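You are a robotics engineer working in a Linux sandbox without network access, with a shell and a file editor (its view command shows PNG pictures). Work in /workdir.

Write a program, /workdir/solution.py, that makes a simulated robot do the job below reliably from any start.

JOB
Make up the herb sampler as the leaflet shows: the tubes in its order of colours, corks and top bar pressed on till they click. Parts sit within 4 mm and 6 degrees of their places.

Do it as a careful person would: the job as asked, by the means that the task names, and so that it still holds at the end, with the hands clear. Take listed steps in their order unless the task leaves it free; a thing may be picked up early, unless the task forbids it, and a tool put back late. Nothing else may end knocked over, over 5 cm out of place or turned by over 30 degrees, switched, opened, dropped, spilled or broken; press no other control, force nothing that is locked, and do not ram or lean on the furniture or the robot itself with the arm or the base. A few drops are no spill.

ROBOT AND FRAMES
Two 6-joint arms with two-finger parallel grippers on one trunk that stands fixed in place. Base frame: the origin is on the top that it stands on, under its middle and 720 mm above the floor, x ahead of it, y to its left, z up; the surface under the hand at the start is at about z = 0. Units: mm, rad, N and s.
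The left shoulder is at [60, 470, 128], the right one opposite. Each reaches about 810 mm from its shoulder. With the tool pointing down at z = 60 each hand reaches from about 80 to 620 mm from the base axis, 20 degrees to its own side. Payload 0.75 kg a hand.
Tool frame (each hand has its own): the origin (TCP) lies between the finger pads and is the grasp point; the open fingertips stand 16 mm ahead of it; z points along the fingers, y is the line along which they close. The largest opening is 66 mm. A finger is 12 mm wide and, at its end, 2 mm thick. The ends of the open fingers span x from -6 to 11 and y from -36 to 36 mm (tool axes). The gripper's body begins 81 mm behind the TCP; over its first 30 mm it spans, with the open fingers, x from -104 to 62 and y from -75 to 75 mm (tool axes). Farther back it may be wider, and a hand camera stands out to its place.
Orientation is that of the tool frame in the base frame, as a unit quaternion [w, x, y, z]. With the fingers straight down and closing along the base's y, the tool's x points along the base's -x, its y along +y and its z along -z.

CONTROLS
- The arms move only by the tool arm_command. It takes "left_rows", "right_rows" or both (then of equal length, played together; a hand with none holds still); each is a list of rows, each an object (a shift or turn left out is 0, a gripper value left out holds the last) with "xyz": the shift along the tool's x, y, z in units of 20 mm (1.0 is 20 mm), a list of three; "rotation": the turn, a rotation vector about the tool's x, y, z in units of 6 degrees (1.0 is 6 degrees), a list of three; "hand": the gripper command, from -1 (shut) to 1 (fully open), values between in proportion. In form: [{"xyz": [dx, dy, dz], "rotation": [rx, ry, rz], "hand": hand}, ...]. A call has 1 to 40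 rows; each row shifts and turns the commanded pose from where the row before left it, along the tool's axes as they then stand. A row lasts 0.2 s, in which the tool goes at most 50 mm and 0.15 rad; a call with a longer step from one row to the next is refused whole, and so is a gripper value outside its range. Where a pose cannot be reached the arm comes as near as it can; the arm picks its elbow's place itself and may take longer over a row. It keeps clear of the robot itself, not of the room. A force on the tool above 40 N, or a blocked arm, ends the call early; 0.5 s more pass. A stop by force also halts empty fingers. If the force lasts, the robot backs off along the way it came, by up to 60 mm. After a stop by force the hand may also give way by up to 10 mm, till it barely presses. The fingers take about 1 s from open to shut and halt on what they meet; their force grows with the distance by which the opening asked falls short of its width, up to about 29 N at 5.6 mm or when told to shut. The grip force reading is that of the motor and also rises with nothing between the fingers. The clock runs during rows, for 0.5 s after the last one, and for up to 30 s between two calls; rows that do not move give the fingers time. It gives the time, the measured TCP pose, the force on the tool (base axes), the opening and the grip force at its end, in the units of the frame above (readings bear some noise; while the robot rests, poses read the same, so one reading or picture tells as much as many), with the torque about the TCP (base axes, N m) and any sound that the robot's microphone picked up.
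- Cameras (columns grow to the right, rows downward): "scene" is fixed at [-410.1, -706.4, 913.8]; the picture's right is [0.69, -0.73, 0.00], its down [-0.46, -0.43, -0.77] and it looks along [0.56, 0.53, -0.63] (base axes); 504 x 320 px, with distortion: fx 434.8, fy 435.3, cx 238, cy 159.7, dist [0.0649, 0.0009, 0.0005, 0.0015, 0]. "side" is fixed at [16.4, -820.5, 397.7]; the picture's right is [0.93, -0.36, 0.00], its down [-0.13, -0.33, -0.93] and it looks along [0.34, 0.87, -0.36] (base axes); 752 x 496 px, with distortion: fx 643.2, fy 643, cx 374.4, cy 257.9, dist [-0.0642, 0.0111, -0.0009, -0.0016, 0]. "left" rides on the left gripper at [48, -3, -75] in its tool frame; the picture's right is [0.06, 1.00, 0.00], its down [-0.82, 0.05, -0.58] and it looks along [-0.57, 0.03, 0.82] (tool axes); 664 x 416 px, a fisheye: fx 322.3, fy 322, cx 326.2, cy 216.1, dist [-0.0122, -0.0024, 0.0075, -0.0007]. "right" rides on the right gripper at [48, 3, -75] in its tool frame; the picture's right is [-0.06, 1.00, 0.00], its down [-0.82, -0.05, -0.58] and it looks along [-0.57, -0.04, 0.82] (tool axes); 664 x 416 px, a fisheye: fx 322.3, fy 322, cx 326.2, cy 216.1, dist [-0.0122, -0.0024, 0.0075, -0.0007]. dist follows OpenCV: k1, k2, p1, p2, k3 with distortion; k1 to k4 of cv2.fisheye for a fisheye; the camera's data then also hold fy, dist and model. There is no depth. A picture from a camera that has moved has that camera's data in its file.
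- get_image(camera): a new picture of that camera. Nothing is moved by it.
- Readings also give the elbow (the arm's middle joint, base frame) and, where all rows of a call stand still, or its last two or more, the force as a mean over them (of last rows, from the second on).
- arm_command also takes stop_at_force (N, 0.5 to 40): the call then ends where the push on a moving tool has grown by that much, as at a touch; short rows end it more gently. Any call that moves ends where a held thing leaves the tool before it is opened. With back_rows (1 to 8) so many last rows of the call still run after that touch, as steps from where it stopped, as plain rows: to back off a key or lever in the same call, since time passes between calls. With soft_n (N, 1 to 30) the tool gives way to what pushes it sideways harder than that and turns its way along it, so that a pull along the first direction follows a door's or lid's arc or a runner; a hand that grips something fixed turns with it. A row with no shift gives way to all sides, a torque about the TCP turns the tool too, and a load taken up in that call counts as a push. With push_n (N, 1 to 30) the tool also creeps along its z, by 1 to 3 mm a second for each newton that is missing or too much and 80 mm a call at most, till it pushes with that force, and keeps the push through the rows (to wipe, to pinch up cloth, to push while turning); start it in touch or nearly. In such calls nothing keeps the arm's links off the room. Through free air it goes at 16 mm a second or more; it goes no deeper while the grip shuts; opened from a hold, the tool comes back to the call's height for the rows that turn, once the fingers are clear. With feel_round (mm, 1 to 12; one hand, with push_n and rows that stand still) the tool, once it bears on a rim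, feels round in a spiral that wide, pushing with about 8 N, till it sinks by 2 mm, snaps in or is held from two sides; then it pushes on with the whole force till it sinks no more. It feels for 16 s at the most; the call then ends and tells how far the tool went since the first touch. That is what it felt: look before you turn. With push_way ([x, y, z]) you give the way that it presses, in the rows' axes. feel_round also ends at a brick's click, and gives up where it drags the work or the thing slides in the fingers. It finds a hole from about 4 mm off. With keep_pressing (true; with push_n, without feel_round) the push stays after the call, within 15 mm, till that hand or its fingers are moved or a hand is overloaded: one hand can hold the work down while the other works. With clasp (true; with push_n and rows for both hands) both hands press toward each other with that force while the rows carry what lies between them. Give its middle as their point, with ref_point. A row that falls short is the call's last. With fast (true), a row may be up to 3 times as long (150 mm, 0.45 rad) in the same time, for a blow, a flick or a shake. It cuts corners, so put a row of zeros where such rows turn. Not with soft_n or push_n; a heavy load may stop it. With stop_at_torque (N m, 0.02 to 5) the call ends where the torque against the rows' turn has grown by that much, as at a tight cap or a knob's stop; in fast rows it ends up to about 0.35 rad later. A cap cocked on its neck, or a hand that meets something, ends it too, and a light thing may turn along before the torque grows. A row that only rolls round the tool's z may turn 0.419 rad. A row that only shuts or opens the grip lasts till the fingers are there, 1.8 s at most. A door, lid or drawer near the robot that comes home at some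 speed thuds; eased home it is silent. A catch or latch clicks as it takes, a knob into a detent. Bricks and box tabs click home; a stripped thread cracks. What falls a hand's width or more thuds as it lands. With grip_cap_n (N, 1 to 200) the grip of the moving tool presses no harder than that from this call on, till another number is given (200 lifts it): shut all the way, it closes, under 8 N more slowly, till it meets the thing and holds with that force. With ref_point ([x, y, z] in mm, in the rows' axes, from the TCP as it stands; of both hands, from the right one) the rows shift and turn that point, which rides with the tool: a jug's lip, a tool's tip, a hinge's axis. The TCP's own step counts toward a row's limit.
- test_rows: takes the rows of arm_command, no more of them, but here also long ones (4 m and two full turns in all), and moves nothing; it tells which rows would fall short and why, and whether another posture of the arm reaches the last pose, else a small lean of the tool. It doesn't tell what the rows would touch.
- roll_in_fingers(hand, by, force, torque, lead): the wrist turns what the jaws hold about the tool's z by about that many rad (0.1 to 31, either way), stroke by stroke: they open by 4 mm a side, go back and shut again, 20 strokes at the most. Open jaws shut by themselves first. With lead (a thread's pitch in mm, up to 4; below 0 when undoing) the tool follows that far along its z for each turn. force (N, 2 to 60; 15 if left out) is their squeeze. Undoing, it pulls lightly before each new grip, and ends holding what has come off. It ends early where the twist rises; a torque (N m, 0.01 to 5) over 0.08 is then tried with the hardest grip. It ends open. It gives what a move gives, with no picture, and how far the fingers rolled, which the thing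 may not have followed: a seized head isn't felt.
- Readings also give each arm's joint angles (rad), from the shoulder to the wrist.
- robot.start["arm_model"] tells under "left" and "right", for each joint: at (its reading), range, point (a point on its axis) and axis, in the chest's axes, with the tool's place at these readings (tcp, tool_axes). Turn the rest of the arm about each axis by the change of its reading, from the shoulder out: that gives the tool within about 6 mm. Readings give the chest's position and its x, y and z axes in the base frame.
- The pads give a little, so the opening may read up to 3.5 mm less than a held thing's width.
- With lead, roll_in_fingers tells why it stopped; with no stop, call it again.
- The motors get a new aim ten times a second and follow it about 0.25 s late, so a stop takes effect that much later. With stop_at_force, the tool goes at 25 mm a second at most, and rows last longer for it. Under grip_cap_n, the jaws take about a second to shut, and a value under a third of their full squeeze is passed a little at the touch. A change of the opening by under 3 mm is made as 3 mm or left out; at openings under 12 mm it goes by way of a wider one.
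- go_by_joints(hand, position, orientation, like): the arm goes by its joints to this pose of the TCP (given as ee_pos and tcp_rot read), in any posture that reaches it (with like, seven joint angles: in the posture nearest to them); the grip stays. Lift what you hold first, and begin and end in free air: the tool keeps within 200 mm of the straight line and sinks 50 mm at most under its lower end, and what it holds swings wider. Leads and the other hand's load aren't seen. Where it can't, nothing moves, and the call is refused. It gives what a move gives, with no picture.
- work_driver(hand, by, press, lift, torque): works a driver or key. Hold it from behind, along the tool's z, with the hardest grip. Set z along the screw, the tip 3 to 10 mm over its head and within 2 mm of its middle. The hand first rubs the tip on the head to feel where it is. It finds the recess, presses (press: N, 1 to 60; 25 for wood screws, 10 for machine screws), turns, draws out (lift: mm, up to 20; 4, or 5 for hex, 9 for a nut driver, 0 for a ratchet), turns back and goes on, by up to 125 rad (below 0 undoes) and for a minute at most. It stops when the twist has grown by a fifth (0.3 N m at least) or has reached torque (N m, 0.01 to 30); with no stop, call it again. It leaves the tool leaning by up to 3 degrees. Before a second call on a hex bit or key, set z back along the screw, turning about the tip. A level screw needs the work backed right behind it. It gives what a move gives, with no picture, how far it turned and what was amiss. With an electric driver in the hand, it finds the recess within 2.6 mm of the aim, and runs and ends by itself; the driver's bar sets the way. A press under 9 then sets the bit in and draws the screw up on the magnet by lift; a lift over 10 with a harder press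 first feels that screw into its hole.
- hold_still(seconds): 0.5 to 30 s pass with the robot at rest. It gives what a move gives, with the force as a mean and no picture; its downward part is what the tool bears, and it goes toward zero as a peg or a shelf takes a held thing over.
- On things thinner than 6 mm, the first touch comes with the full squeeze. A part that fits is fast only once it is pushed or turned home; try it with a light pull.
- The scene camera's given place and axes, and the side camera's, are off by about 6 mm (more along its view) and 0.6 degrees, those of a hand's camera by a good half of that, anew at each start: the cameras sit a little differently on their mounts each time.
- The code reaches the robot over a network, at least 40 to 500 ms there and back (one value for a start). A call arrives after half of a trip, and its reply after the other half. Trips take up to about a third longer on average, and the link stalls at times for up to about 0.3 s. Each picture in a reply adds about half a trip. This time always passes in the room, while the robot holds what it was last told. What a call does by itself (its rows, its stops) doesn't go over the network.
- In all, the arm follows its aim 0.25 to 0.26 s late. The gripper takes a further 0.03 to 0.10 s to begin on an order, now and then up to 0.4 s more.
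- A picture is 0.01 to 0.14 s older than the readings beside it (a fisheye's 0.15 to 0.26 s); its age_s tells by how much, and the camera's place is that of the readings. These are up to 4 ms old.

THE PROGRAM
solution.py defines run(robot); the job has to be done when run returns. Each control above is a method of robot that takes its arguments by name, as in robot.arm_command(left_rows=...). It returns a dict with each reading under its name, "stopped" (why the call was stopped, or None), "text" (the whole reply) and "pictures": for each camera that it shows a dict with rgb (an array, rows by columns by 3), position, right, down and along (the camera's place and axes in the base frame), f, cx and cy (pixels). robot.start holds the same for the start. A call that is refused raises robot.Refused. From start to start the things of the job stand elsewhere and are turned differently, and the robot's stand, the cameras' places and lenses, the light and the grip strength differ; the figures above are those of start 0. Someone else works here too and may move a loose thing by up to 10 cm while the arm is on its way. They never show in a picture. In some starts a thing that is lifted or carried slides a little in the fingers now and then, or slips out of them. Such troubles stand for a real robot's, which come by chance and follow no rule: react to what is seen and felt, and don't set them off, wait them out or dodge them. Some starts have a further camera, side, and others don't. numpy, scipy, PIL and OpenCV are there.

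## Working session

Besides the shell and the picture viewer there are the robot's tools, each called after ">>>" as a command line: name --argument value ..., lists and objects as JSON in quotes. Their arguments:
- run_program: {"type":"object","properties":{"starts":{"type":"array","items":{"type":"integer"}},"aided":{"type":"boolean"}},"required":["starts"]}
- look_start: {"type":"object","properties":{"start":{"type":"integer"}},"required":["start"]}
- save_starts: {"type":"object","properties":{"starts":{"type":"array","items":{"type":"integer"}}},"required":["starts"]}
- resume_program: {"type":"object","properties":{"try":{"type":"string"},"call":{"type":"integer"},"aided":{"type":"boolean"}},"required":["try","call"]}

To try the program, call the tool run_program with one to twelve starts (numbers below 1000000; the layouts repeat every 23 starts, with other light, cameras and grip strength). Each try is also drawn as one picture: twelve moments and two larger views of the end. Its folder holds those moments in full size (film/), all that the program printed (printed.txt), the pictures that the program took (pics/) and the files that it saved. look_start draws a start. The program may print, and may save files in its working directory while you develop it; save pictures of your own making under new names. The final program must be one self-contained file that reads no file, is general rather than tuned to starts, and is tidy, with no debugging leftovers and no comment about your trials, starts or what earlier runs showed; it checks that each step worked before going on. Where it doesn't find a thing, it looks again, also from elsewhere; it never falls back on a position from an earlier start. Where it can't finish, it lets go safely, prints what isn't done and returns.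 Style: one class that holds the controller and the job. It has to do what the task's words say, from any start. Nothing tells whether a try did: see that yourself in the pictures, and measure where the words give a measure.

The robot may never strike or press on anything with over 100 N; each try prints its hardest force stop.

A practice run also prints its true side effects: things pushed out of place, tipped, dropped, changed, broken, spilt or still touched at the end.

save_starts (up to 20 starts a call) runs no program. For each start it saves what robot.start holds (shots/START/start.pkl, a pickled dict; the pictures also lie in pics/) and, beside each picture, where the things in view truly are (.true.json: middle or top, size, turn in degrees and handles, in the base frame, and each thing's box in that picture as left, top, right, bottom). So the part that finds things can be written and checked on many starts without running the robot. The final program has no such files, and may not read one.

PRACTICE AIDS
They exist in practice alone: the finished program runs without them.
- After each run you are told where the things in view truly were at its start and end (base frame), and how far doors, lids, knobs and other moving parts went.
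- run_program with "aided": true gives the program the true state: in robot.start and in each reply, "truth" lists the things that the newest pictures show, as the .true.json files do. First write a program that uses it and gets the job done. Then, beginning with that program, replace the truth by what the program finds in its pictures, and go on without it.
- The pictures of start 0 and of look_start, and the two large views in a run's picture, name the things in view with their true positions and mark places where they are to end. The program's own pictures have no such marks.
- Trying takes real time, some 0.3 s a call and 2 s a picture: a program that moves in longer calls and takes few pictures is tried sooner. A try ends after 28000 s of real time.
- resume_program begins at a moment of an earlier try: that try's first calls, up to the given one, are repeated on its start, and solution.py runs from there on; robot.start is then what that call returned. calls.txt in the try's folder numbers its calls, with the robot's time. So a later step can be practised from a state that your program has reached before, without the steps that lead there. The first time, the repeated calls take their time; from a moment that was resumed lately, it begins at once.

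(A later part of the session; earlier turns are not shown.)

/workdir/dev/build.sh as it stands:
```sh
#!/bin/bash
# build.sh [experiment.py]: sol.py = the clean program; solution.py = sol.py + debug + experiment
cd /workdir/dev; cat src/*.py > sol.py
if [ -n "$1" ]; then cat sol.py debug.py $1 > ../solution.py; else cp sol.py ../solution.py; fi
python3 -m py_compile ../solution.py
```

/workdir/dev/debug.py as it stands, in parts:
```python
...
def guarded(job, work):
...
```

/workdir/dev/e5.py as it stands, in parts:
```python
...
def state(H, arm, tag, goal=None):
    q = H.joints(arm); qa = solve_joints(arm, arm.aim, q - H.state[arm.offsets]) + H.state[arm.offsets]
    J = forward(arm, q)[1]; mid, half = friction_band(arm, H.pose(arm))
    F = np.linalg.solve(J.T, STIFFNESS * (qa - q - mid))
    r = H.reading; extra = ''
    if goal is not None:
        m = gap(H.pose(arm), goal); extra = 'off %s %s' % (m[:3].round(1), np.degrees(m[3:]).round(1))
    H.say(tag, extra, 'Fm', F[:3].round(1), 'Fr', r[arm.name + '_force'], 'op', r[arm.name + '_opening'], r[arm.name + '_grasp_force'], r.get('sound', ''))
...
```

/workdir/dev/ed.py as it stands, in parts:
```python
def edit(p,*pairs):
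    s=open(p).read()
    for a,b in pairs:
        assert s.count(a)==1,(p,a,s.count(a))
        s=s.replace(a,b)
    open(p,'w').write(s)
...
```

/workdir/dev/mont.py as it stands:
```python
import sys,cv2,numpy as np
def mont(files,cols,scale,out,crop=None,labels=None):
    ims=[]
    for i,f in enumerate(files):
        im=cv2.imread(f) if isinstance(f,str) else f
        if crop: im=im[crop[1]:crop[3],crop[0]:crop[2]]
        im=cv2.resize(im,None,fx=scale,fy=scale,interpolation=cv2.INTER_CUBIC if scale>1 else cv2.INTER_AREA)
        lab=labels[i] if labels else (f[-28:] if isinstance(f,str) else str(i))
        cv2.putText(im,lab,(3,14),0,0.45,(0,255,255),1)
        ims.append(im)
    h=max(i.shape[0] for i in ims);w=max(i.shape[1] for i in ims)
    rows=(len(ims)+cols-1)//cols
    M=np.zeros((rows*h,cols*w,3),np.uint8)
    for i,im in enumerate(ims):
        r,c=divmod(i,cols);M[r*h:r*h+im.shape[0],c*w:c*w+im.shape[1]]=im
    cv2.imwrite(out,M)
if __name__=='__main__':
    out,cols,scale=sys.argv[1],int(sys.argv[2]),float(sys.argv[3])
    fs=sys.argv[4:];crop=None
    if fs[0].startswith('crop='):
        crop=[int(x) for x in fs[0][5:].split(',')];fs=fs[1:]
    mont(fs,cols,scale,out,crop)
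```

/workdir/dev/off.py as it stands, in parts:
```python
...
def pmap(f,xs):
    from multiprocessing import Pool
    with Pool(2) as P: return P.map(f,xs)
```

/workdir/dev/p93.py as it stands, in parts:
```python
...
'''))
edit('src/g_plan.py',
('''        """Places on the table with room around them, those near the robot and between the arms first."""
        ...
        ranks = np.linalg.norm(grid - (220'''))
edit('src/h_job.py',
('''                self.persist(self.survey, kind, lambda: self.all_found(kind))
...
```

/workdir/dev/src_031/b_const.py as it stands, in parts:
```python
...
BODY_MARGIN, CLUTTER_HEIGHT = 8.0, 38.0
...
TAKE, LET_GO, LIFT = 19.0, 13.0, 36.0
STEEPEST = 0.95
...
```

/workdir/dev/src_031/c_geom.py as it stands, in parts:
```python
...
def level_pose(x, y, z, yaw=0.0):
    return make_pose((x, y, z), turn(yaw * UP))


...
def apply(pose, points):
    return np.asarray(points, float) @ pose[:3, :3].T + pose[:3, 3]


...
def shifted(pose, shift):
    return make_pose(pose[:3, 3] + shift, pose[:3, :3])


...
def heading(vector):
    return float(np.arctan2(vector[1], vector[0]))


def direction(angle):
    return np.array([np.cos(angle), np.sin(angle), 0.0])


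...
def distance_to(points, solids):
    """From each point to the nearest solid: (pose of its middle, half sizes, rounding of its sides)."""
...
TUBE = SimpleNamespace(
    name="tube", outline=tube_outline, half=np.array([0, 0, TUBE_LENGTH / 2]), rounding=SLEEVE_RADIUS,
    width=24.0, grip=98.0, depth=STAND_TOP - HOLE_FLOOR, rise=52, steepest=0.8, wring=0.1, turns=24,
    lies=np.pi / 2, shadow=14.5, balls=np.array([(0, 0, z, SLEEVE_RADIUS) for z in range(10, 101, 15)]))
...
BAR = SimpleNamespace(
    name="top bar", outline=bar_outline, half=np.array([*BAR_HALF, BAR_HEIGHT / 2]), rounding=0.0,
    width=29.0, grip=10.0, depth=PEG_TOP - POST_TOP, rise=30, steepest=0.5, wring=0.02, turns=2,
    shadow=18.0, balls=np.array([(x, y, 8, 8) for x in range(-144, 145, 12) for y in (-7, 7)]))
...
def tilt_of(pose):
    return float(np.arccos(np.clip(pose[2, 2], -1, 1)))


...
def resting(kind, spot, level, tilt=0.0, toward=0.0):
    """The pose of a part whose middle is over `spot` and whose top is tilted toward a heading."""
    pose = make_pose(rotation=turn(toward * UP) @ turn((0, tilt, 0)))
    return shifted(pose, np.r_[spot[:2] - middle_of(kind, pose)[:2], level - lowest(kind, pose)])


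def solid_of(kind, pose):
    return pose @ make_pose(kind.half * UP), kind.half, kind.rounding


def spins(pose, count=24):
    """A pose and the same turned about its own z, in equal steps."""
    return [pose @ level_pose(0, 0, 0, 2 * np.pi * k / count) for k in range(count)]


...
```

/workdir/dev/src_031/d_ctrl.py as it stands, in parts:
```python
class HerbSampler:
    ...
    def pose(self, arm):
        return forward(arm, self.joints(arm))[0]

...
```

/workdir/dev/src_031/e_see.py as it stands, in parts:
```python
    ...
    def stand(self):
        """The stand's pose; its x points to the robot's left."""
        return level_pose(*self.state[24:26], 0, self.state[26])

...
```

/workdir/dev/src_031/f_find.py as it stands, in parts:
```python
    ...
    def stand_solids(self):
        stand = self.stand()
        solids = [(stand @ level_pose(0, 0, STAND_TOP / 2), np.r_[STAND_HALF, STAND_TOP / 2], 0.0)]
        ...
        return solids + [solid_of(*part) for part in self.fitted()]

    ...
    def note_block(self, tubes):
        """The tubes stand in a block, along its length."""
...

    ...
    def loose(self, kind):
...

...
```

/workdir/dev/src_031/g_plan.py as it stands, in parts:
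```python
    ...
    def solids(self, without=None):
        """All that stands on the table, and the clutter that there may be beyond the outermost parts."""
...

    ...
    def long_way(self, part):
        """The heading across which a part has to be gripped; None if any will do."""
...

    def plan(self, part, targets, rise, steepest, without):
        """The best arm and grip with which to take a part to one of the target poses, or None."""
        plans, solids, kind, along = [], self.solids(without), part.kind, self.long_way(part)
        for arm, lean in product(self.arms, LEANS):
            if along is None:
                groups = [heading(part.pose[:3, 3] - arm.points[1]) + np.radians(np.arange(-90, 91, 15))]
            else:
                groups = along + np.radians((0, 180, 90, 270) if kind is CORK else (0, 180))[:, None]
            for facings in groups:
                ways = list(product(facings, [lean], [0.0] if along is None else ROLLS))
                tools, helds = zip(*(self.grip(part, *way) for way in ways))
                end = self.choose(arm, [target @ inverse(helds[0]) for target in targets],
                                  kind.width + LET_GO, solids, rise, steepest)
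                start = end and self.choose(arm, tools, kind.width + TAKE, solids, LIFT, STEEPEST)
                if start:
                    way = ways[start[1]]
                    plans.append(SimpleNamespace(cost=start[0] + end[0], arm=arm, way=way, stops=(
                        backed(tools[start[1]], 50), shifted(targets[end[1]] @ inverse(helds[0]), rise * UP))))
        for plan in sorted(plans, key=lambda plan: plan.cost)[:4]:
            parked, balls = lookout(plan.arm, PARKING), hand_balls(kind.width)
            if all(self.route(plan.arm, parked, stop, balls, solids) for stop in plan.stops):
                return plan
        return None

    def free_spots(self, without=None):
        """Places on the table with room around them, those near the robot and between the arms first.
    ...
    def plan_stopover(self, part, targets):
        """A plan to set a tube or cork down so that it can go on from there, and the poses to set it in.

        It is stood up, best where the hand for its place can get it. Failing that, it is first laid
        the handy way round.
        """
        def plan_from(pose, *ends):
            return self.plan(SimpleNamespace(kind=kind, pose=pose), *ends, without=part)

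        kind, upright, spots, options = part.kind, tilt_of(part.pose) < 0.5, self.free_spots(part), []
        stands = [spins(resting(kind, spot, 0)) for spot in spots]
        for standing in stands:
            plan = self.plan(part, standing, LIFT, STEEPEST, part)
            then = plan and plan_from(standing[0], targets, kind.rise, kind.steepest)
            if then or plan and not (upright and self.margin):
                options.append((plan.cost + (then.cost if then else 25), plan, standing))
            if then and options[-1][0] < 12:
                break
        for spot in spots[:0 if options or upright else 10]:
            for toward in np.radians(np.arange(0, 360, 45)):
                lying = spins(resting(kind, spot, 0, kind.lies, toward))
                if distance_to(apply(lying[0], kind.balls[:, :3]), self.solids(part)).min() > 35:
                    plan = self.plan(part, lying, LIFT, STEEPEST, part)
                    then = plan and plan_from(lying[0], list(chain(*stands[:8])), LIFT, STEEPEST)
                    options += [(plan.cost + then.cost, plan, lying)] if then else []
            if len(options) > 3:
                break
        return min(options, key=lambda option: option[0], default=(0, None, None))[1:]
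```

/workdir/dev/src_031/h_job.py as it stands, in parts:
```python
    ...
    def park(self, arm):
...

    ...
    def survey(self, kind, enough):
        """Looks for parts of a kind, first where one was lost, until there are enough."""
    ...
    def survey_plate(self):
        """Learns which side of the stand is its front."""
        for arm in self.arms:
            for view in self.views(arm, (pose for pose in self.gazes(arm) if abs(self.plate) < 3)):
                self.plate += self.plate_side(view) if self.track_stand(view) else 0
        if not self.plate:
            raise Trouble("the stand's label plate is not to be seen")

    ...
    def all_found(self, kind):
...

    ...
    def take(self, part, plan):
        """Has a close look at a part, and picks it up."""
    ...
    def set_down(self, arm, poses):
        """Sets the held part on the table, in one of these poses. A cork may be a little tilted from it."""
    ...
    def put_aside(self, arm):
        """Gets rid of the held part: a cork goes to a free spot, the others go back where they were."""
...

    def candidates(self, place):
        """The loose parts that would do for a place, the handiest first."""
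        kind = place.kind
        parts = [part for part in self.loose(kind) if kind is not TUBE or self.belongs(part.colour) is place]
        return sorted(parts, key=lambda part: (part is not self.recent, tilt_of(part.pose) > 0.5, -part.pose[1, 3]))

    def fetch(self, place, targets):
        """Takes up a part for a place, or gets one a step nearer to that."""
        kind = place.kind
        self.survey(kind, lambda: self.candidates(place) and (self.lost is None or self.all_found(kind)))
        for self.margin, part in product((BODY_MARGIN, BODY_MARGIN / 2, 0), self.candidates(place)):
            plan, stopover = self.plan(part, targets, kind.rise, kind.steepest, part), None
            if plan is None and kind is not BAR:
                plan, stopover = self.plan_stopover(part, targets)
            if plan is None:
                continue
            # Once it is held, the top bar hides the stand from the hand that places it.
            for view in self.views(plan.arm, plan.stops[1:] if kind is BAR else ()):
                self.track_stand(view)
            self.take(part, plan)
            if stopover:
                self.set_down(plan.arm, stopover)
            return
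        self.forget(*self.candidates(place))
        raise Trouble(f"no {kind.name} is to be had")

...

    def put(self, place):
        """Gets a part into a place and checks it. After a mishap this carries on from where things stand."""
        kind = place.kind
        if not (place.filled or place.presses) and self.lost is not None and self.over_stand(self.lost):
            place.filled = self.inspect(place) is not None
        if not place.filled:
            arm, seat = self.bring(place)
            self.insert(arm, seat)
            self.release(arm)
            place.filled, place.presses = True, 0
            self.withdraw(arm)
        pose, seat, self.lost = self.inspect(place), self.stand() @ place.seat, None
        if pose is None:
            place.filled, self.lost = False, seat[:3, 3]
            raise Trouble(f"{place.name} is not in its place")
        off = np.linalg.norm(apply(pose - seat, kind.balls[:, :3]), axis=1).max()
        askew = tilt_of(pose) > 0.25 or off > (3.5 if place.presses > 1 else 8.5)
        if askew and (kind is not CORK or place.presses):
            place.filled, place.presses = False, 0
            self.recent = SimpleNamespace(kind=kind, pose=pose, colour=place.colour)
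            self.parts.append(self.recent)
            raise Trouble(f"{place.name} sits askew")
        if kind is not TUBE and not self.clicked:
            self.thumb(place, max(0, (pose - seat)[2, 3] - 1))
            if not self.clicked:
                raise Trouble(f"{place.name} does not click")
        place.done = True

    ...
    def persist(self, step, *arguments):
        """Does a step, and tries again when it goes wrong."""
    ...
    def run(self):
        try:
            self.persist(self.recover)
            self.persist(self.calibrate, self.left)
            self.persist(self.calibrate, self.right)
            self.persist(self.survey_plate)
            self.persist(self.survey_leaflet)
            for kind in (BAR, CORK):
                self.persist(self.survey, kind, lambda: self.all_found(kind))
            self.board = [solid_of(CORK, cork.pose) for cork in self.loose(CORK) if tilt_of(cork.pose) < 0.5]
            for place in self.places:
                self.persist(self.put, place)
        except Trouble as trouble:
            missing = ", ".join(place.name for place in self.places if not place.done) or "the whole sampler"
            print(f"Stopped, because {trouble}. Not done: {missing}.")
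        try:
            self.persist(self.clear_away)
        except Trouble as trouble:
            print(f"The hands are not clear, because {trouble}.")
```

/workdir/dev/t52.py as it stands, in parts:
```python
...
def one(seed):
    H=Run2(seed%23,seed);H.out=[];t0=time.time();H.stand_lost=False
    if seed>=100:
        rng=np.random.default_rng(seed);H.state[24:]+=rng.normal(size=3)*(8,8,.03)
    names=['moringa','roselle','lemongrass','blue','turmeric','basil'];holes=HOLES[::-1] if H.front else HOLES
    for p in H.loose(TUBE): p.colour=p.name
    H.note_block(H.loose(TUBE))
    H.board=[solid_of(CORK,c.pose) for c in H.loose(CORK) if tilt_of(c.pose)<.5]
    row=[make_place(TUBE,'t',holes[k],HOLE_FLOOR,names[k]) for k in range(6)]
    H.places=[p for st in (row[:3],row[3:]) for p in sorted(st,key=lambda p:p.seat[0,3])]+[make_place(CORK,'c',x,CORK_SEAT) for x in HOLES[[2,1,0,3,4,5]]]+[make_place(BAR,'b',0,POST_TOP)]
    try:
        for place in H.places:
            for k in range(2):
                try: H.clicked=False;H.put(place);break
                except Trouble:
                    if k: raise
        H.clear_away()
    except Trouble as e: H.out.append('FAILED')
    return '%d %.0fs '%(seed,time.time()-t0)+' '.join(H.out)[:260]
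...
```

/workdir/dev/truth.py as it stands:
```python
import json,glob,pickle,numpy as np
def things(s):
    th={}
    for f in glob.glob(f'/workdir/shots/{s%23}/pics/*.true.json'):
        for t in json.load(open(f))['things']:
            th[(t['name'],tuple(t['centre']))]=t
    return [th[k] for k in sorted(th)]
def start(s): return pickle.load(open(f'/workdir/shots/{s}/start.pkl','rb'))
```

```bash
cd /workdir/dev; cat > t87.py <<'EOF'
import t52
from t52 import *
Base=t52.Run2;info={}
class Moved(Base):
    def __init__(s,lay,seed):
        super().__init__(lay,seed);rng=np.random.default_rng(seed+5);what=('stand','stand','bar','block')[seed%4]
        tubes=s.loose(TUBE);s.note_block(tubes);bar=s.loose(BAR)[0]
        for _ in range(300):
            d=direction(rng.uniform(0,6.28))*rng.uniform(70,100)
            if what=='stand':
                pts=apply(s.stand(),np.mgrid[-152:153:19,-40:41:20,10:11].reshape(3,-1).T)+d;others=[*s.fixtures.values()]+[solid_of(p.kind,p.pose) for p in s.parts]
            elif what=='bar':
                pts=apply(bar.pose,np.mgrid[-152:153:19,-15:16:15,10:11].reshape(3,-1).T)+d;others=s.solids(bar)[:-1];others=[*s.fixtures.values(),*s.stand_solids()]+[solid_of(p.kind,p.pose) for p in s.parts if p is not bar]
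            else:
                pts=apply(s.fixtures['block'][0],np.mgrid[-85:86:17,-55:56:22,0:1].reshape(3,-1).T)+d;others=[s.fixtures['leaflet'],*s.stand_solids(),solid_of(BAR,bar.pose)]
            if distance_to(pts,others).min()>12 and pts[:,0].max()<520: break
        else: d=np.zeros(3)
        if what=='stand': s.state[24:26]+=d[:2]
        for p in ([bar] if what=='bar' else tubes if what=='block' else []): p.pose=shifted(p.pose,d)
        ys=[y for p in s.parts for y in apply(p.pose,p.kind.balls[:,:3])[:,1]];s.span=(min(ys)-40,max(ys)+40)
        info['t']='%s L%d %s '%(what,lay,d[:2].round().astype(int).tolist())
t52.Run2=Moved
def two(seed):
    r=one(seed);r=info['t']+r;print(r,flush=True);return r
if __name__=='__main__': pmap(two,[int(a) for a in sys.argv[1:]])
EOF
nohup python3 t87.py $(seq 0 47) > t87.out 2>&1 &
sleep 570; cat t87.out | cut -c1-200
```

```text
stand L0 [-78, -7] 0 15s coR-42!24 s
stand L1 [-78, -19] 1 11s s coL50!33
bar L6 [9, 94] 6 42s coR10!8 y coR50!21 s coR42!25 s coR-22!16 s
block L7 [0, 98] 7 18s coR50!12 s
bar L2 [12, -76] 2 35s s s coR10!4 y coL50!21 s
stand L8 [-53, -46] 8 14s coR50!27 s
block L3 [-46, 88] 3 18s coR-22!11 s
stand L9 [-85, 18] 9 13s s s
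stand L4 [54, -57] 4 41s coR10!1 y coL50!21 s
bar L10 [18, -94] 10 33s coR26!1 y coL50!21 s
block L11 [-76, -34] 11 29s s coR-22!9 y coR50!22 s
stand L5 [-74, -6] 5 47s coR50!23 s coR26!3 y coR50!21 s coR50!32 s coR-34!16 s
stand L12 [-79, 39] 12 34s coR10!5 y coR50!21 s coR-42!29 s
bar L18 [-31, -84] 18 36s coR50!24 s s coR10!6 y coR50!21 s s
stand L13 [-74, 54] 13 27s coR-34!24 y coR50!25 s
bar L14 [16, -85] 14 10s s s
block L19 [-40, 72] 19 39s coR10!2 y coR50!22 s coR50!14 s
block L15 [-16, 82] 15 21s coR50!22 s coR-22!11 s
stand L16 [-65, 34] 16 33s coR18!0 y coR50!25 s
stand L20 [-53, 52] 20 41s coR18!6 y coR50!25 s coR50!19 s
stand L17 [-96, 25] 17 41s coL50!25 s coR50!38 s coR-10!11 y coR50!34 s
stand L21 [-77, 4] 21 34s coR-10!6 y coR50!21 s
stand L1 [-77, -9] 24 15s s coR50!23 s
bar L22 [47, -61] 22 21s coR-22!12 s coR-42!24 s
block L0 [76, 25] 23 15s coR50!27 s
stand L2 [-71, 52] 25 24s s s coR-42!22 s
bar L3 [-31, -64] 26 17s coR-22!37 s <no top bar is to be had> <no top bar is to be had> FAILED
bar L7 [16, 71] 30 33s coR50!18 y coL50!28 s
block L4 [47, 74] 27 26s coR10!2 y coR50!25 s
block L8 [35, 74] 31 16s s coR-22!19 s
stand L9 [-35, 76] 32 10s s s s s
stand L10 [-77, 7] 33 17s coR50!16 s
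stand L5 [-82, 30] 28 34s coR-42!29 s coR50!37 s coR-42!24 s coR-34!16 s
bar L11 [8, -89] 34 17s s coR-22!12 s <no top bar is to be had> <no top bar is to be had> FAILED
stand L6 [-93, 9] 29 26s coR42!12 s coR-42!34 coR26!36 s
stand L13 [-88, -6] 36 13s coR42!12 s
stand L14 [-59, -74] 37 9s 
block L12 [67, -26] 35 42s coR-42!35 s coR0!5 y coR50!22 s
bar L15 [-41, -58] 38 19s coR50!23 s coR-22!11 s <no top bar is to be had> <no top bar is to be had> FAILED
block L16 [56, 54] 39 12s coR50!35 s
bar L19 [-5, -92] 42 43s coR26!37 s coR0!5 y coR50!22 s
stand L17 [-77, -38] 40 49s coR50!30 s coR-42!36 s coR10!5 y coR50!22 s
```

```bash
cd /workdir/runs; grep -hE "TROUBLE.*(not where it was|has moved)" 02[1267]_*/log.txt 03*/log.txt | sed -E 's/.* : //' | sort | uniq -c; grep -E "TROUBLE.*(top bar|tube) (is not where|has moved)" 02[12679]_*/log.txt 03*/log.txt | grep -v ^029 | cut -c1-170; cd ../dev; tail -6 t87.out; cat > t88.py <<'EOF'
from off import *
for p in sorted(glob.glob('/workdir/runs/02[12567]_*')+glob.glob('/workdir/runs/029_*')+glob.glob('/workdir/runs/03*')):
    try: L=pickle.load(open(p+'/log.pkl','rb'))
    except Exception: continue
    seed=int(p.split('start')[-1]);T=truth.things(seed%23)
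    for kind,word in (('top bar','top bar'),('tube',' tube')):
        ts=[np.array(t['centre'][:2]) for t in T if t['name'].endswith(word)]
        vs=[e for e in L['views'] if e['tag']=='take']
        for e in vs[:1]:
            for q in e['world']['parts']:
                if q['kind']==kind and ts:
                    d=min((q['pose'][:2,3]-t for t in ts),key=np.linalg.norm)
                    if np.linalg.norm(d)>22: print(p[-12:],kind,d.round())
EOF
python3 t88.py
```

```text
      5 the cork has moved
     13 the cork is not where it was
      5 the stand is not where it was
block L12 [67, -26] 35 42s coR-42!35 s coR0!5 y coR50!22 s
bar L15 [-41, -58] 38 19s coR50!23 s coR-22!11 s <no top bar is to be had> <no top bar is to be had> FAILED
block L16 [56, 54] 39 12s coR50!35 s
bar L19 [-5, -92] 42 43s coR26!37 s coR0!5 y coR50!22 s
stand L17 [-77, -38] 40 49s coR50!30 s coR-42!36 s coR10!5 y coR50!22 s
block L20 [-67, 57] 43 40s coR10!1 y coL50!21 s coR-34!17 s toL18!24m4
031_start117 tube [ 165. -102.]
```

```bash
cd /workdir/dev; cat > p94.py <<'EOF'
from ed import *
edit('src/g_plan.py',
('''    def plan(self, part, targets, rise, steepest, without):
        """The best arm and grip with which to take a part to one of the target poses, or None."""
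        plans, solids, kind, along = [], self.solids(without), part.kind, self.long_way(part)
''','''    def plan(self, part, targets, rise, steepest, solids):
        """The best arm and grip with which to take a part to one of the target poses, or None."""
        plans, kind, along = [], part.kind, self.long_way(part)
'''),
('''        def plan_from(pose, *ends):
            return self.plan(SimpleNamespace(kind=kind, pose=pose), *ends, without=part)

        kind, upright, spots, options = part.kind, tilt_of(part.pose) < 0.5, self.free_spots(part), []
        stands = [spins(resting(kind, spot, 0)) for spot in spots]
        for standing in stands:
            plan = self.plan(part, standing, LIFT, STEEPEST, part)
''','''        def plan_from(pose, *ends):
            return self.plan(SimpleNamespace(kind=kind, pose=pose), *ends, solids)

        kind, upright, spots, options = part.kind, tilt_of(part.pose) < 0.5, self.free_spots(part), []
        stands, solids = [spins(resting(kind, spot, 0)) for spot in spots], self.solids(part)
        for standing in stands:
            plan = self.plan(part, standing, LIFT, STEEPEST, solids)
'''),
('''kind.balls[:, :3]), self.solids(part)).min() > 35:
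                    plan = self.plan(part, lying, LIFT, STEEPEST, part)
''','''kind.balls[:, :3]), solids).min() > 35:
                    plan = self.plan(part, lying, LIFT, STEEPEST, solids)
'''),
('''default=(0, None, None))[1:]
''','''default=(0, None, None))[1:]

    def plan_bar(self, bar, pose):
        """A plan to put the top bar on from this pose, with all the tubes and corks in the stand; or None."""
        *others, seat = [self.stand() @ place.seat for place in self.places]
        solids = self.solids(bar) + [solid_of(place.kind, other) for place, other in zip(self.places, others)]
        return self.plan(SimpleNamespace(kind=BAR, pose=pose), spins(seat, BAR.turns), BAR.rise, BAR.steepest, solids)

    def plan_shift(self, bar):
        """A plan to lay the top bar where it can be put on from, and the poses to lay it in."""
        solids, options = self.solids(bar), []
        spots = np.mgrid[160:491:15, -120:181:50, 0:1].reshape(3, -1).T
        for spot in sorted(spots, key=lambda spot: np.linalg.norm(spot - bar.pose[:3, 3])):
            poses = spins(level_pose(*spot, heading(bar.pose[:3, 0])), BAR.turns)
            if len(options) < 6 and distance_to(apply(poses[0], BAR.balls[:, :3]), solids).min() > 22:
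                plan = self.plan(bar, poses, LIFT, STEEPEST, solids)
                then = plan and self.plan_bar(bar, poses[0])
                options += [(plan.cost + then.cost, plan, poses)] if then else []
        return min(options, key=lambda option: option[0], default=(0, None, None))[1:]
'''))
edit('src/h_job.py',
('''kind.rise, kind.steepest, part), None
            if plan is None and kind is not BAR:
                plan, stopover = self.plan_stopover(part, targets)
''','''kind.rise, kind.steepest, self.solids(part)), None
            if plan is None:
                plan, stopover = self.plan_shift(part) if kind is BAR else self.plan_stopover(part, targets)
'''),
('''plan.stops[1:] if kind is BAR else ()):''','''plan.stops[1:] if kind is BAR and not stopover else ()):'''),
('''    def put(self, place):
''','''    def free_bar(self):
        """Shifts the top bar if it lies where it could not be put on from once the stand is full."""
        self.empty_hands()
        self.survey(BAR, lambda: self.all_found(BAR))
        self.margin = BODY_MARGIN / 2
        for bar in self.loose(BAR):
            plan, poses = (None, None) if self.plan_bar(bar, bar.pose) else self.plan_shift(bar)
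            if plan:
                self.take(bar, plan)
                self.set_down(plan.arm, poses)

    def put(self, place):
'''),
('''    def candidates(self, place):
''','''    def empty_hands(self):
        for arm in self.arms:
            if arm.load:
                self.put_aside(arm)

    def candidates(self, place):
'''),
('''        for arm in self.arms:
            if arm.load:
                self.put_aside(arm)
            self.park(arm)
''','''        self.empty_hands()
        for arm in self.arms:
            self.park(arm)
'''),
('''            for place in self.places:
                self.persist(self.put, place)
''','''            self.persist(self.free_bar)
            for place in self.places:
                self.persist(self.put, place)
'''))
edit('t52.py',("    try:\n        for place in H.places:\n","    try:\n        H.free_bar();H.margin=BODY_MARGIN;H.out.append('|')\n        for place in H.places:\n"))
EOF
pkill -f t87.py; python3 p94.py; ./build.sh none.py; time timeout 570 python3 t87.py 26 34 38 22 2 6
```

```text
bar L11 [8, -89] 34 20s toR18!2m4 s | s coR-22!12 s
bar L3 [-31, -64] 26 47s | coR-22!37 s <no top bar is to be had> <no top bar is to be had> FAILED
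bar L15 [-41, -58] 38 45s | coR50!23 s coR-22!11 s <no top bar is to be had> <no top bar is to be had> FAILED
bar L22 [47, -61] 22 21s | coR-22!12 s coR-42!24 s
bar L2 [12, -76] 2 33s | s s coR10!4 y coL50!21 s
bar L6 [9, 94] 6 41s | coR10!8 y coR50!21 s coR42!25 s coR-22!16 s
real	1m49.092s
user	3m26.072s
sys	0m0.159s
```

```bash
cd /workdir/dev; cat > e27.py <<'EOF'


class Shifter(Dev):
    """Forces the early shift of the bar, then only puts the bar on."""
    forced = 0

    def plan_bar(self, bar, pose):
        if not self.forced:
            self.origin, self.forced = pose[:3, 3].copy(), 1
        return super().plan_bar(bar, pose) if np.linalg.norm(pose[:3, 3] - self.origin) > 35 else None

    def put(self, place):
        if place.kind is BAR: super().put(place)


def run(robot):
    H = Shifter(robot)
    guarded(H, H.run)
EOF
./build.sh e27.py
```

```text
(no output)
```

>>> run_program --starts '[20,1,11,17]'

```text
start 20: the program ran to its end; ended at 226 s after 125 calls; force stops 0; side effects: none; picture: runs/032_start20/film.png
truly, at the start (base frame, mm): teak tube stand middle [354.0, 17.0, 73.0], turned -92.0 degrees; moringa tube middle [379.0, 409.0, 61.0], turned -80.0 degrees; roselle tube middle [320.0, 399.0, 61.0], turned -80.0 degrees; lemongrass tube middle [399.0, 295.0, 61.0], turned -80.0 degrees; blue pea tube middle [330.0, 342.0, 61.0], turned -80.0 degrees; turmeric tube middle [340.0, 285.0, 61.0], turned -80.0 degrees; basil tube middle [389.0, 352.0, 61.0], turned -80.0 degrees; cork middle [287.0, -191.0, 18.0], turned 41.0 degrees; cork middle [404.0, -313.0, 12.0], turned 161.0 degrees; cork middle [301.0, -346.0, 13.0], turned -2.0 degrees; cork middle [337.0, -195.0, 18.0], turned -78.0 degrees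; cork middle [420.0, -198.0, 13.0], turned 82.0 degrees; cork middle [353.0, -294.0, 18.0], turned 4.0 degrees; top bar middle [435.0, 29.0, 8.0], turned -89.0 degrees; small parts board middle [338.0, -250.0, 3.0], turned -90.0 degrees; filling block middle [359.0, 347.0, 13.0], turned -80.0 degrees
truly, at the end (base frame, mm): teak tube stand middle [354.0, 17.0, 73.0], turned -92.0 degrees; moringa tube middle [379.0, 409.0, 61.0], turned -80.0 degrees; roselle tube middle [320.0, 399.0, 61.0], turned -80.0 degrees; lemongrass tube middle [399.0, 295.0, 61.0], turned -80.0 degrees; blue pea tube middle [330.0, 342.0, 61.0], turned -80.0 degrees; turmeric tube middle [340.0, 285.0, 61.0], turned -80.0 degrees; basil tube middle [389.0, 352.0, 61.0], turned -80.0 degrees; cork middle [287.0, -191.0, 18.0], turned 41.0 degrees; cork middle [404.0, -313.0, 12.0], turned 161.0 degrees; cork middle [301.0, -346.0, 13.0], turned -2.0 degrees; cork middle [337.0, -195.0, 18.0], turned -78.0 degrees; cork middle [420.0, -198.0, 13.0], turned 82.0 degrees; cork middle [353.0, -294.0, 18.0], turned 4.0 degrees; top bar middle [354.0, 17.0, 142.0], turned -92.0 degrees; filling block middle [359.0, 347.0, 13.0], turned -80.0 degrees; tea towel middle [347.0, -479.0, 15.0], its own corners [[223.0, -441.0, 1.0], [210.0, -563.0, 1.0], [485.0, -576.0, 1.0], [500.0, -434.0, 1.0]], 44% lying open

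start 1: the program ran to its end; ended at 257 s after 128 calls; force stops 0; side effects: none; picture: runs/032_start1/film.png
truly, at the start (base frame, mm): teak tube stand middle [326.0, 93.0, 73.0], turned -90.0 degrees; moringa tube middle [399.0, 430.0, 61.0], turned -86.0 degrees; roselle tube middle [340.0, 427.0, 61.0], turned -86.0 degrees; lemongrass tube middle [407.0, 315.0, 61.0], turned -86.0 degrees; blue pea tube middle [343.0, 369.0, 61.0], turned -86.0 degrees; turmeric tube middle [347.0, 311.0, 61.0], turned -86.0 degrees; basil tube middle [403.0, 372.0, 61.0], turned -86.0 degrees; cork middle [326.0, -107.0, 13.0], turned 147.0 degrees; cork middle [308.0, -200.0, 18.0], turned 90.0 degrees; cork middle [317.0, -273.0, 18.0], turned -172.0 degrees; cork middle [360.0, -145.0, 18.0], turned 16.0 degrees; cork middle [368.0, -200.0, 18.0], turned 90.0 degrees; cork middle [368.0, -256.0, 18.0], turned 90.0 degrees; top bar middle [416.0, -37.0, 8.0], turned 92.0 degrees; small parts board middle [338.0, -200.0, 3.0], turned -90.0 degrees; sampler leaflet middle [586.0, -9.0, 133.0], turned -79.0 degrees
truly, at the end (base frame, mm): teak tube stand middle [326.0, 93.0, 73.0], turned -90.0 degrees; moringa tube middle [399.0, 430.0, 61.0], turned -86.0 degrees; roselle tube middle [340.0, 427.0, 61.0], turned -86.0 degrees; lemongrass tube middle [407.0, 315.0, 61.0], turned -86.0 degrees; blue pea tube middle [343.0, 369.0, 61.0], turned -86.0 degrees; turmeric tube middle [347.0, 311.0, 61.0], turned -86.0 degrees; basil tube middle [403.0, 372.0, 61.0], turned -86.0 degrees; cork middle [326.0, -107.0, 13.0], turned 147.0 degrees; cork middle [308.0, -200.0, 18.0], turned 90.0 degrees; cork middle [317.0, -273.0, 18.0], turned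 -172.0 degrees; cork middle [360.0, -145.0, 18.0], turned 16.0 degrees; cork middle [368.0, -200.0, 18.0], turned 90.0 degrees; cork middle [368.0, -256.0, 18.0], turned 90.0 degrees; top bar middle [326.0, 93.0, 142.0], turned 90.0 degrees; tea towel middle [347.0, -429.0, 15.0], its own corners [[223.0, -391.0, 1.0], [210.0, -513.0, 1.0], [485.0, -526.0, 1.0], [499.0, -384.0, 1.0]], 44% lying open; filling block middle [373.0, 371.0, 13.0], turned -86.0 degrees

start 11: the program ran to its end; ended at 221 s after 115 calls; force stops 0; side effects: none; picture: runs/032_start11/film.png
truly, at the start (base frame, mm): teak tube stand middle [273.0, 106.0, 73.0], turned 100.0 degrees; moringa tube middle [350.0, 465.0, 61.0], turned -89.0 degrees; roselle tube middle [290.0, 464.0, 61.0], turned -89.0 degrees; lemongrass tube middle [352.0, 349.0, 61.0], turned -89.0 degrees; blue pea tube middle [291.0, 406.0, 61.0], turned -89.0 degrees; turmeric tube middle [292.0, 348.0, 61.0], turned -89.0 degrees; basil tube middle [351.0, 407.0, 61.0], turned -89.0 degrees; cork middle [308.0, -144.0, 18.0], turned 90.0 degrees; cork middle [308.0, -200.0, 18.0], turned 90.0 degrees; cork middle [311.0, -297.0, 13.0], turned -17.0 degrees; cork middle [368.0, -144.0, 18.0], turned 90.0 degrees; cork middle [364.0, -209.0, 18.0], turned 135.0 degrees; cork middle [368.0, -256.0, 18.0], turned 90.0 degrees; top bar middle [449.0, -5.0, 8.0], turned 76.0 degrees; small parts board middle [338.0, -200.0, 3.0], turned -90.0 degrees; filling block middle [321.0, 407.0, 13.0], turned -89.0 degrees
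truly, at the end (base frame, mm): teak tube stand middle [273.0, 106.0, 73.0], turned 100.0 degrees; moringa tube middle [350.0, 465.0, 61.0], turned -89.0 degrees; roselle tube middle [290.0, 464.0, 61.0], turned -89.0 degrees; lemongrass tube middle [352.0, 349.0, 61.0], turned -89.0 degrees; blue pea tube middle [291.0, 406.0, 61.0], turned -89.0 degrees; turmeric tube middle [292.0, 348.0, 61.0], turned -89.0 degrees; basil tube middle [351.0, 407.0, 61.0], turned -89.0 degrees; cork middle [308.0, -144.0, 18.0], turned 90.0 degrees; cork middle [308.0, -200.0, 18.0], turned 90.0 degrees; cork middle [311.0, -297.0, 13.0], turned -17.0 degrees; cork middle [368.0, -144.0, 18.0], turned 90.0 degrees; cork middle [364.0, -209.0, 18.0], turned 135.0 degrees; cork middle [368.0, -256.0, 18.0], turned 90.0 degrees; top bar middle [273.0, 106.0, 142.0], turned 100.0 degrees; filling block middle [321.0, 407.0, 13.0], turned -89.0 degrees; tea towel middle [347.0, -429.0, 15.0], its own corners [[223.0, -391.0, 1.0], [210.0, -513.0, 1.0], [485.0, -526.0, 1.0], [500.0, -384.0, 1.0]], 44% lying open

start 17: the program ran to its end; ended at 243 s after 122 calls; force stops 0; side effects: none; picture: runs/032_start17/film.png
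truly, at the start (base frame, mm): teak tube stand middle [352.0, 26.0, 73.0], turned -102.0 degrees; moringa tube middle [354.0, 403.0, 61.0], turned -63.0 degrees; roselle tube middle [300.0, 376.0, 61.0], turned -63.0 degrees; lemongrass tube middle [406.0, 300.0, 61.0], turned -63.0 degrees; blue pea tube middle [327.0, 324.0, 61.0], turned -63.0 degrees; turmeric tube middle [353.0, 273.0, 61.0], turned -63.0 degrees; basil tube middle [380.0, 352.0, 61.0], turned -63.0 degrees; cork middle [308.0, -194.0, 18.0], turned 90.0 degrees; cork middle [320.0, -256.0, 18.0], turned 141.0 degrees; cork middle [298.0, -356.0, 13.0], turned 2.0 degrees; cork middle [377.0, -145.0, 13.0], turned -18.0 degrees; cork middle [413.0, -225.0, 14.0], turned -78.0 degrees; cork middle [368.0, -306.0, 18.0], turned 90.0 degrees; top bar middle [463.0, -135.0, 8.0], turned -87.0 degrees; small parts board middle [338.0, -250.0, 3.0], turned -90.0 degrees; filling block middle [353.0, 338.0, 13.0], turned -63.0 degrees
truly, at the end (base frame, mm): teak tube stand middle [352.0, 26.0, 73.0], turned -102.0 degrees; moringa tube middle [354.0, 403.0, 61.0], turned -63.0 degrees; roselle tube middle [300.0, 376.0, 61.0], turned -63.0 degrees; lemongrass tube middle [406.0, 300.0, 61.0], turned -63.0 degrees; blue pea tube middle [327.0, 324.0, 61.0], turned -63.0 degrees; turmeric tube middle [353.0, 273.0, 61.0], turned -63.0 degrees; basil tube middle [380.0, 352.0, 61.0], turned -63.0 degrees; cork middle [308.0, -194.0, 18.0], turned 90.0 degrees; cork middle [320.0, -256.0, 18.0], turned 141.0 degrees; cork middle [298.0, -356.0, 13.0], turned 2.0 degrees; cork middle [377.0, -145.0, 13.0], turned -18.0 degrees; cork middle [413.0, -225.0, 14.0], turned -78.0 degrees; cork middle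 [368.0, -306.0, 18.0], turned 90.0 degrees; top bar middle [352.0, 26.0, 142.0], turned -102.0 degrees; filling block middle [353.0, 338.0, 13.0], turned -63.0 degrees; tea towel middle [347.0, -479.0, 15.0], its own corners [[223.0, -441.0, 1.0], [210.0, -563.0, 1.0], [485.0, -576.0, 1.0], [500.0, -434.0, 1.0]], 44% lying open
```

```bash
cd /workdir/dev; for s in 20 1 11 17; do echo == $s; grep -E "> take|> set_down|locate|TROUBLE|snap|opening 0 [23]|thud|load v" ../runs/032_start$s/log.txt | cut -c1-100 | head -12; done
```

```text
== 20
[54 88s] > take top bar([435.7, 27.8, 7.5] t0) plan(L [271, 18, -13] c27)
[57 105s]     locate v57 top bar([435.7, 27.8, 7.5] t0) -> False
[57 105s] TROUBLE in take top bar([435.7, 27.8, 7.5] t0) plan(L [271, 18, -13] c27) : the top bar is
[65 120s] > take top bar([483.5, -13.1, 7.9] t0) plan(L [274, 18, 13] c22)
[68 124s]     locate v68 top bar([481.0, -3.1, 14.8] t1) -> True
[68 124s] TROUBLE in take top bar([483.5, -13.1, 7.9] t0) plan(L [274, 18, 13] c22) : the top bar ha
[73 130s] > take top bar([481.0, -3.1, 14.8] t1) plan(L [274, 26, 0] c9)
[76 134s]     locate v76 top bar([483.9, -11.5, 9.1] t0) -> True
[76 134s] TROUBLE in take top bar([481.0, -3.1, 14.8] t1) plan(L [274, 26, 0] c9) : the top bar has 
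[82 149s] > take top bar([483.9, -11.5, 9.1] t0) plan(R [94, 26, -7] c24)
[85 153s]     locate v85 top bar([483.9, -15.5, 11.3] t0) -> True
[87 158s]     opening 0 29.4 33.1
== 1
[51 97s] > take top bar([419.7, -29.0, 8.5] t0) plan(R [93, 18, 7] c10)
[54 111s]     locate v54 top bar([418.7, -31.7, 6.9] t0) -> True
[56 116s]     opening 0 29.7 33.5
[57 119s] > set_down R [[235.0, -70.0, 0.0] [235.0, -70.0, 0.0]]
[60 126s]     load v60 R True [0.1, -0.1, -0.4][0.4, -0.2, 0.1]
[71 152s] > take top bar([235.0, -70.0, 8.0] t0) plan(L [273, 10, 0] c7)
[74 157s]     locate v74 top bar([240.9, -72.9, 7.6] t0) -> True
[76 162s]     opening 0 29.1 33.2
[80 171s]     load v80 L True [-0.5, -0.1, -0.3][-0.0, 0.2, -0.2]
[84 179s]     load v84 R True [3.7, -0.0, -1.6][0.1, 0.1, 0.0]
[87 182s]     load v87 R True [0.3, -0.0, 0.3][0.1, -0.0, 0.0]
[101 208s]     load v101 L True [-1.3, -0.0, 0.7][0.0, -1.3, -0.2]
== 11
[54 99s] > take top bar([450.3, -10.4, 7.2] t0) plan(R [76, 18, 0] c2)
[57 109s]     locate v57 top bar([449.4, -9.2, 9.3] t0) -> True
[59 114s]     opening 0 29.1 30.9
[60 116s] > set_down R [[415.0, 30.0, 0.0] [415.0, 30.0, 0.0]]
[63 121s]     load v63 R True [-0.3, 0.1, -0.8][0.2, -0.4, 0.2]
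[73 144s] > take top bar([415.0, 30.0, 8.0] t0) plan(L [256, 18, 0] c2)
[76 150s]     locate v76 top bar([416.7, 28.7, 8.2] t0) -> True
[79 156s]     opening 0 29.1 29.5
[83 164s]     load v83 L True [-0.4, -0.2, 1.0][0.2, -0.4, 0.1]
[87 172s]     load v87 R True [0.3, -0.0, -1.7][0.2, 0.4, 0.0]
[112 213s] SOUND heard: snap
== 17
[63 121s] > take top bar([461.3, -138.2, 7.3] t0) plan(R [93, 10, 0] c2)
[66 132s]     locate v66 top bar([461.6, -137.0, 8.4] t0) -> True
[68 138s]     opening 0 29.1 33.0
[69 140s] > set_down R [[445.0, -70.0, 0.0] [445.0, -70.0, 0.0]]
[72 144s]     load v72 R True [0.9, 0.2, -0.3][-0.2, -0.1, -0.0]
[81 162s] > take top bar([445.0, -70.0, 8.0] t0) plan(R [93, 18, 0] c3)
[84 167s]     locate v84 top bar([446.0, -69.7, 8.6] t0) -> True
[86 172s]     opening 0 29.1 33.6
[90 181s]     load v90 R True [0.0, 0.1, -0.1][-0.0, 0.2, 0.1]
[94 188s]     load v94 L True [1.3, -0.0, 0.5][0.3, 0.2, -0.0]
[119 234s] SOUND heard: snap
```

```bash
cd /workdir/dev; ls; cat build.sh; awk 'length>120' src/*.py; python3 unused.py; wc -l src/*.py
```

```text
base.py
build.sh
cal.pkl
cal_o.pkl
debug.py
dims.py
e1.py
e2.py
e20.py
e21.py
e22.py
e23.py
e24.py
e25.py
e26.py
e27.py
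e3.py
e4.py
e5.py
e6.py
ed.py
geo.py
lay.py
lg.sh
mont.py
none.py
off.py
p1.py
p2.py
p3.py
p4.py
p70.py
p71.py
p72.py
p73.py
p74.py
p75.py
p90.py
p91.py
p92.py
p93.py
p94.py
show.py
sim.py
sol.py
src
src_021
src_022
src_025
src_026
src_027
src_028
src_029
src_030
src_031
src_pre_tidy
summ.py
t1.py
t10.py
t11.py
t12.py
t13.py
t14.py
t15.py
t16.py
t17.py
t18.py
t19.py
t2.py
t20.py
t21.py
t22.py
t23.py
t24.py
t25.py
t26.py
t27.py
t28.py
t29.py
t3.py
t30.py
t31.py
t32.py
t33.py
t4.py
t40.py
t41.py
t42.py
t43.py
t44.py
t45.py
t5.py
t50.py
t51.py
t52.py
t53.py
t54.py
t55.py
t56.py
t57.py
t58.py
t59.py
t6.py
t60.py
t61.py
t62.py
t63.py
t64.py
t65.py
t66.py
t67.py
t68.py
t7.py
t70.py
t71.py
t72.py
t73.py
t74.py
t75.py
t76.py
t77.py
t78.py
t8.py
t80.py
t81.py
t82.py
t83.py
t84.py
t85.py
t86.py
t87.out
t87.py
t88.py
t9.py
trb.sh
truth.py
unused.py
#!/bin/bash
# build.sh [experiment.py]: sol.py = the clean program; solution.py = sol.py + debug + experiment
cd /workdir/dev; cat src/*.py > sol.py
if [ -n "$1" ]; then cat sol.py debug.py $1 > ../solution.py; else cp sol.py ../solution.py; fi
python3 -m py_compile ../solution.py
unused __init__
local balance self
local mask_fingers self
local teak self
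local sleeve_colour self
local showing self
local grip self
local long_way self
attrs set()
   15 src/a_head.py
   78 src/b_const.py
  487 src/c_geom.py
  200 src/d_ctrl.py
  179 src/e_see.py
  265 src/f_find.py
  187 src/g_plan.py
  440 src/h_job.py
    4 src/z_end.py
 1855 total
```

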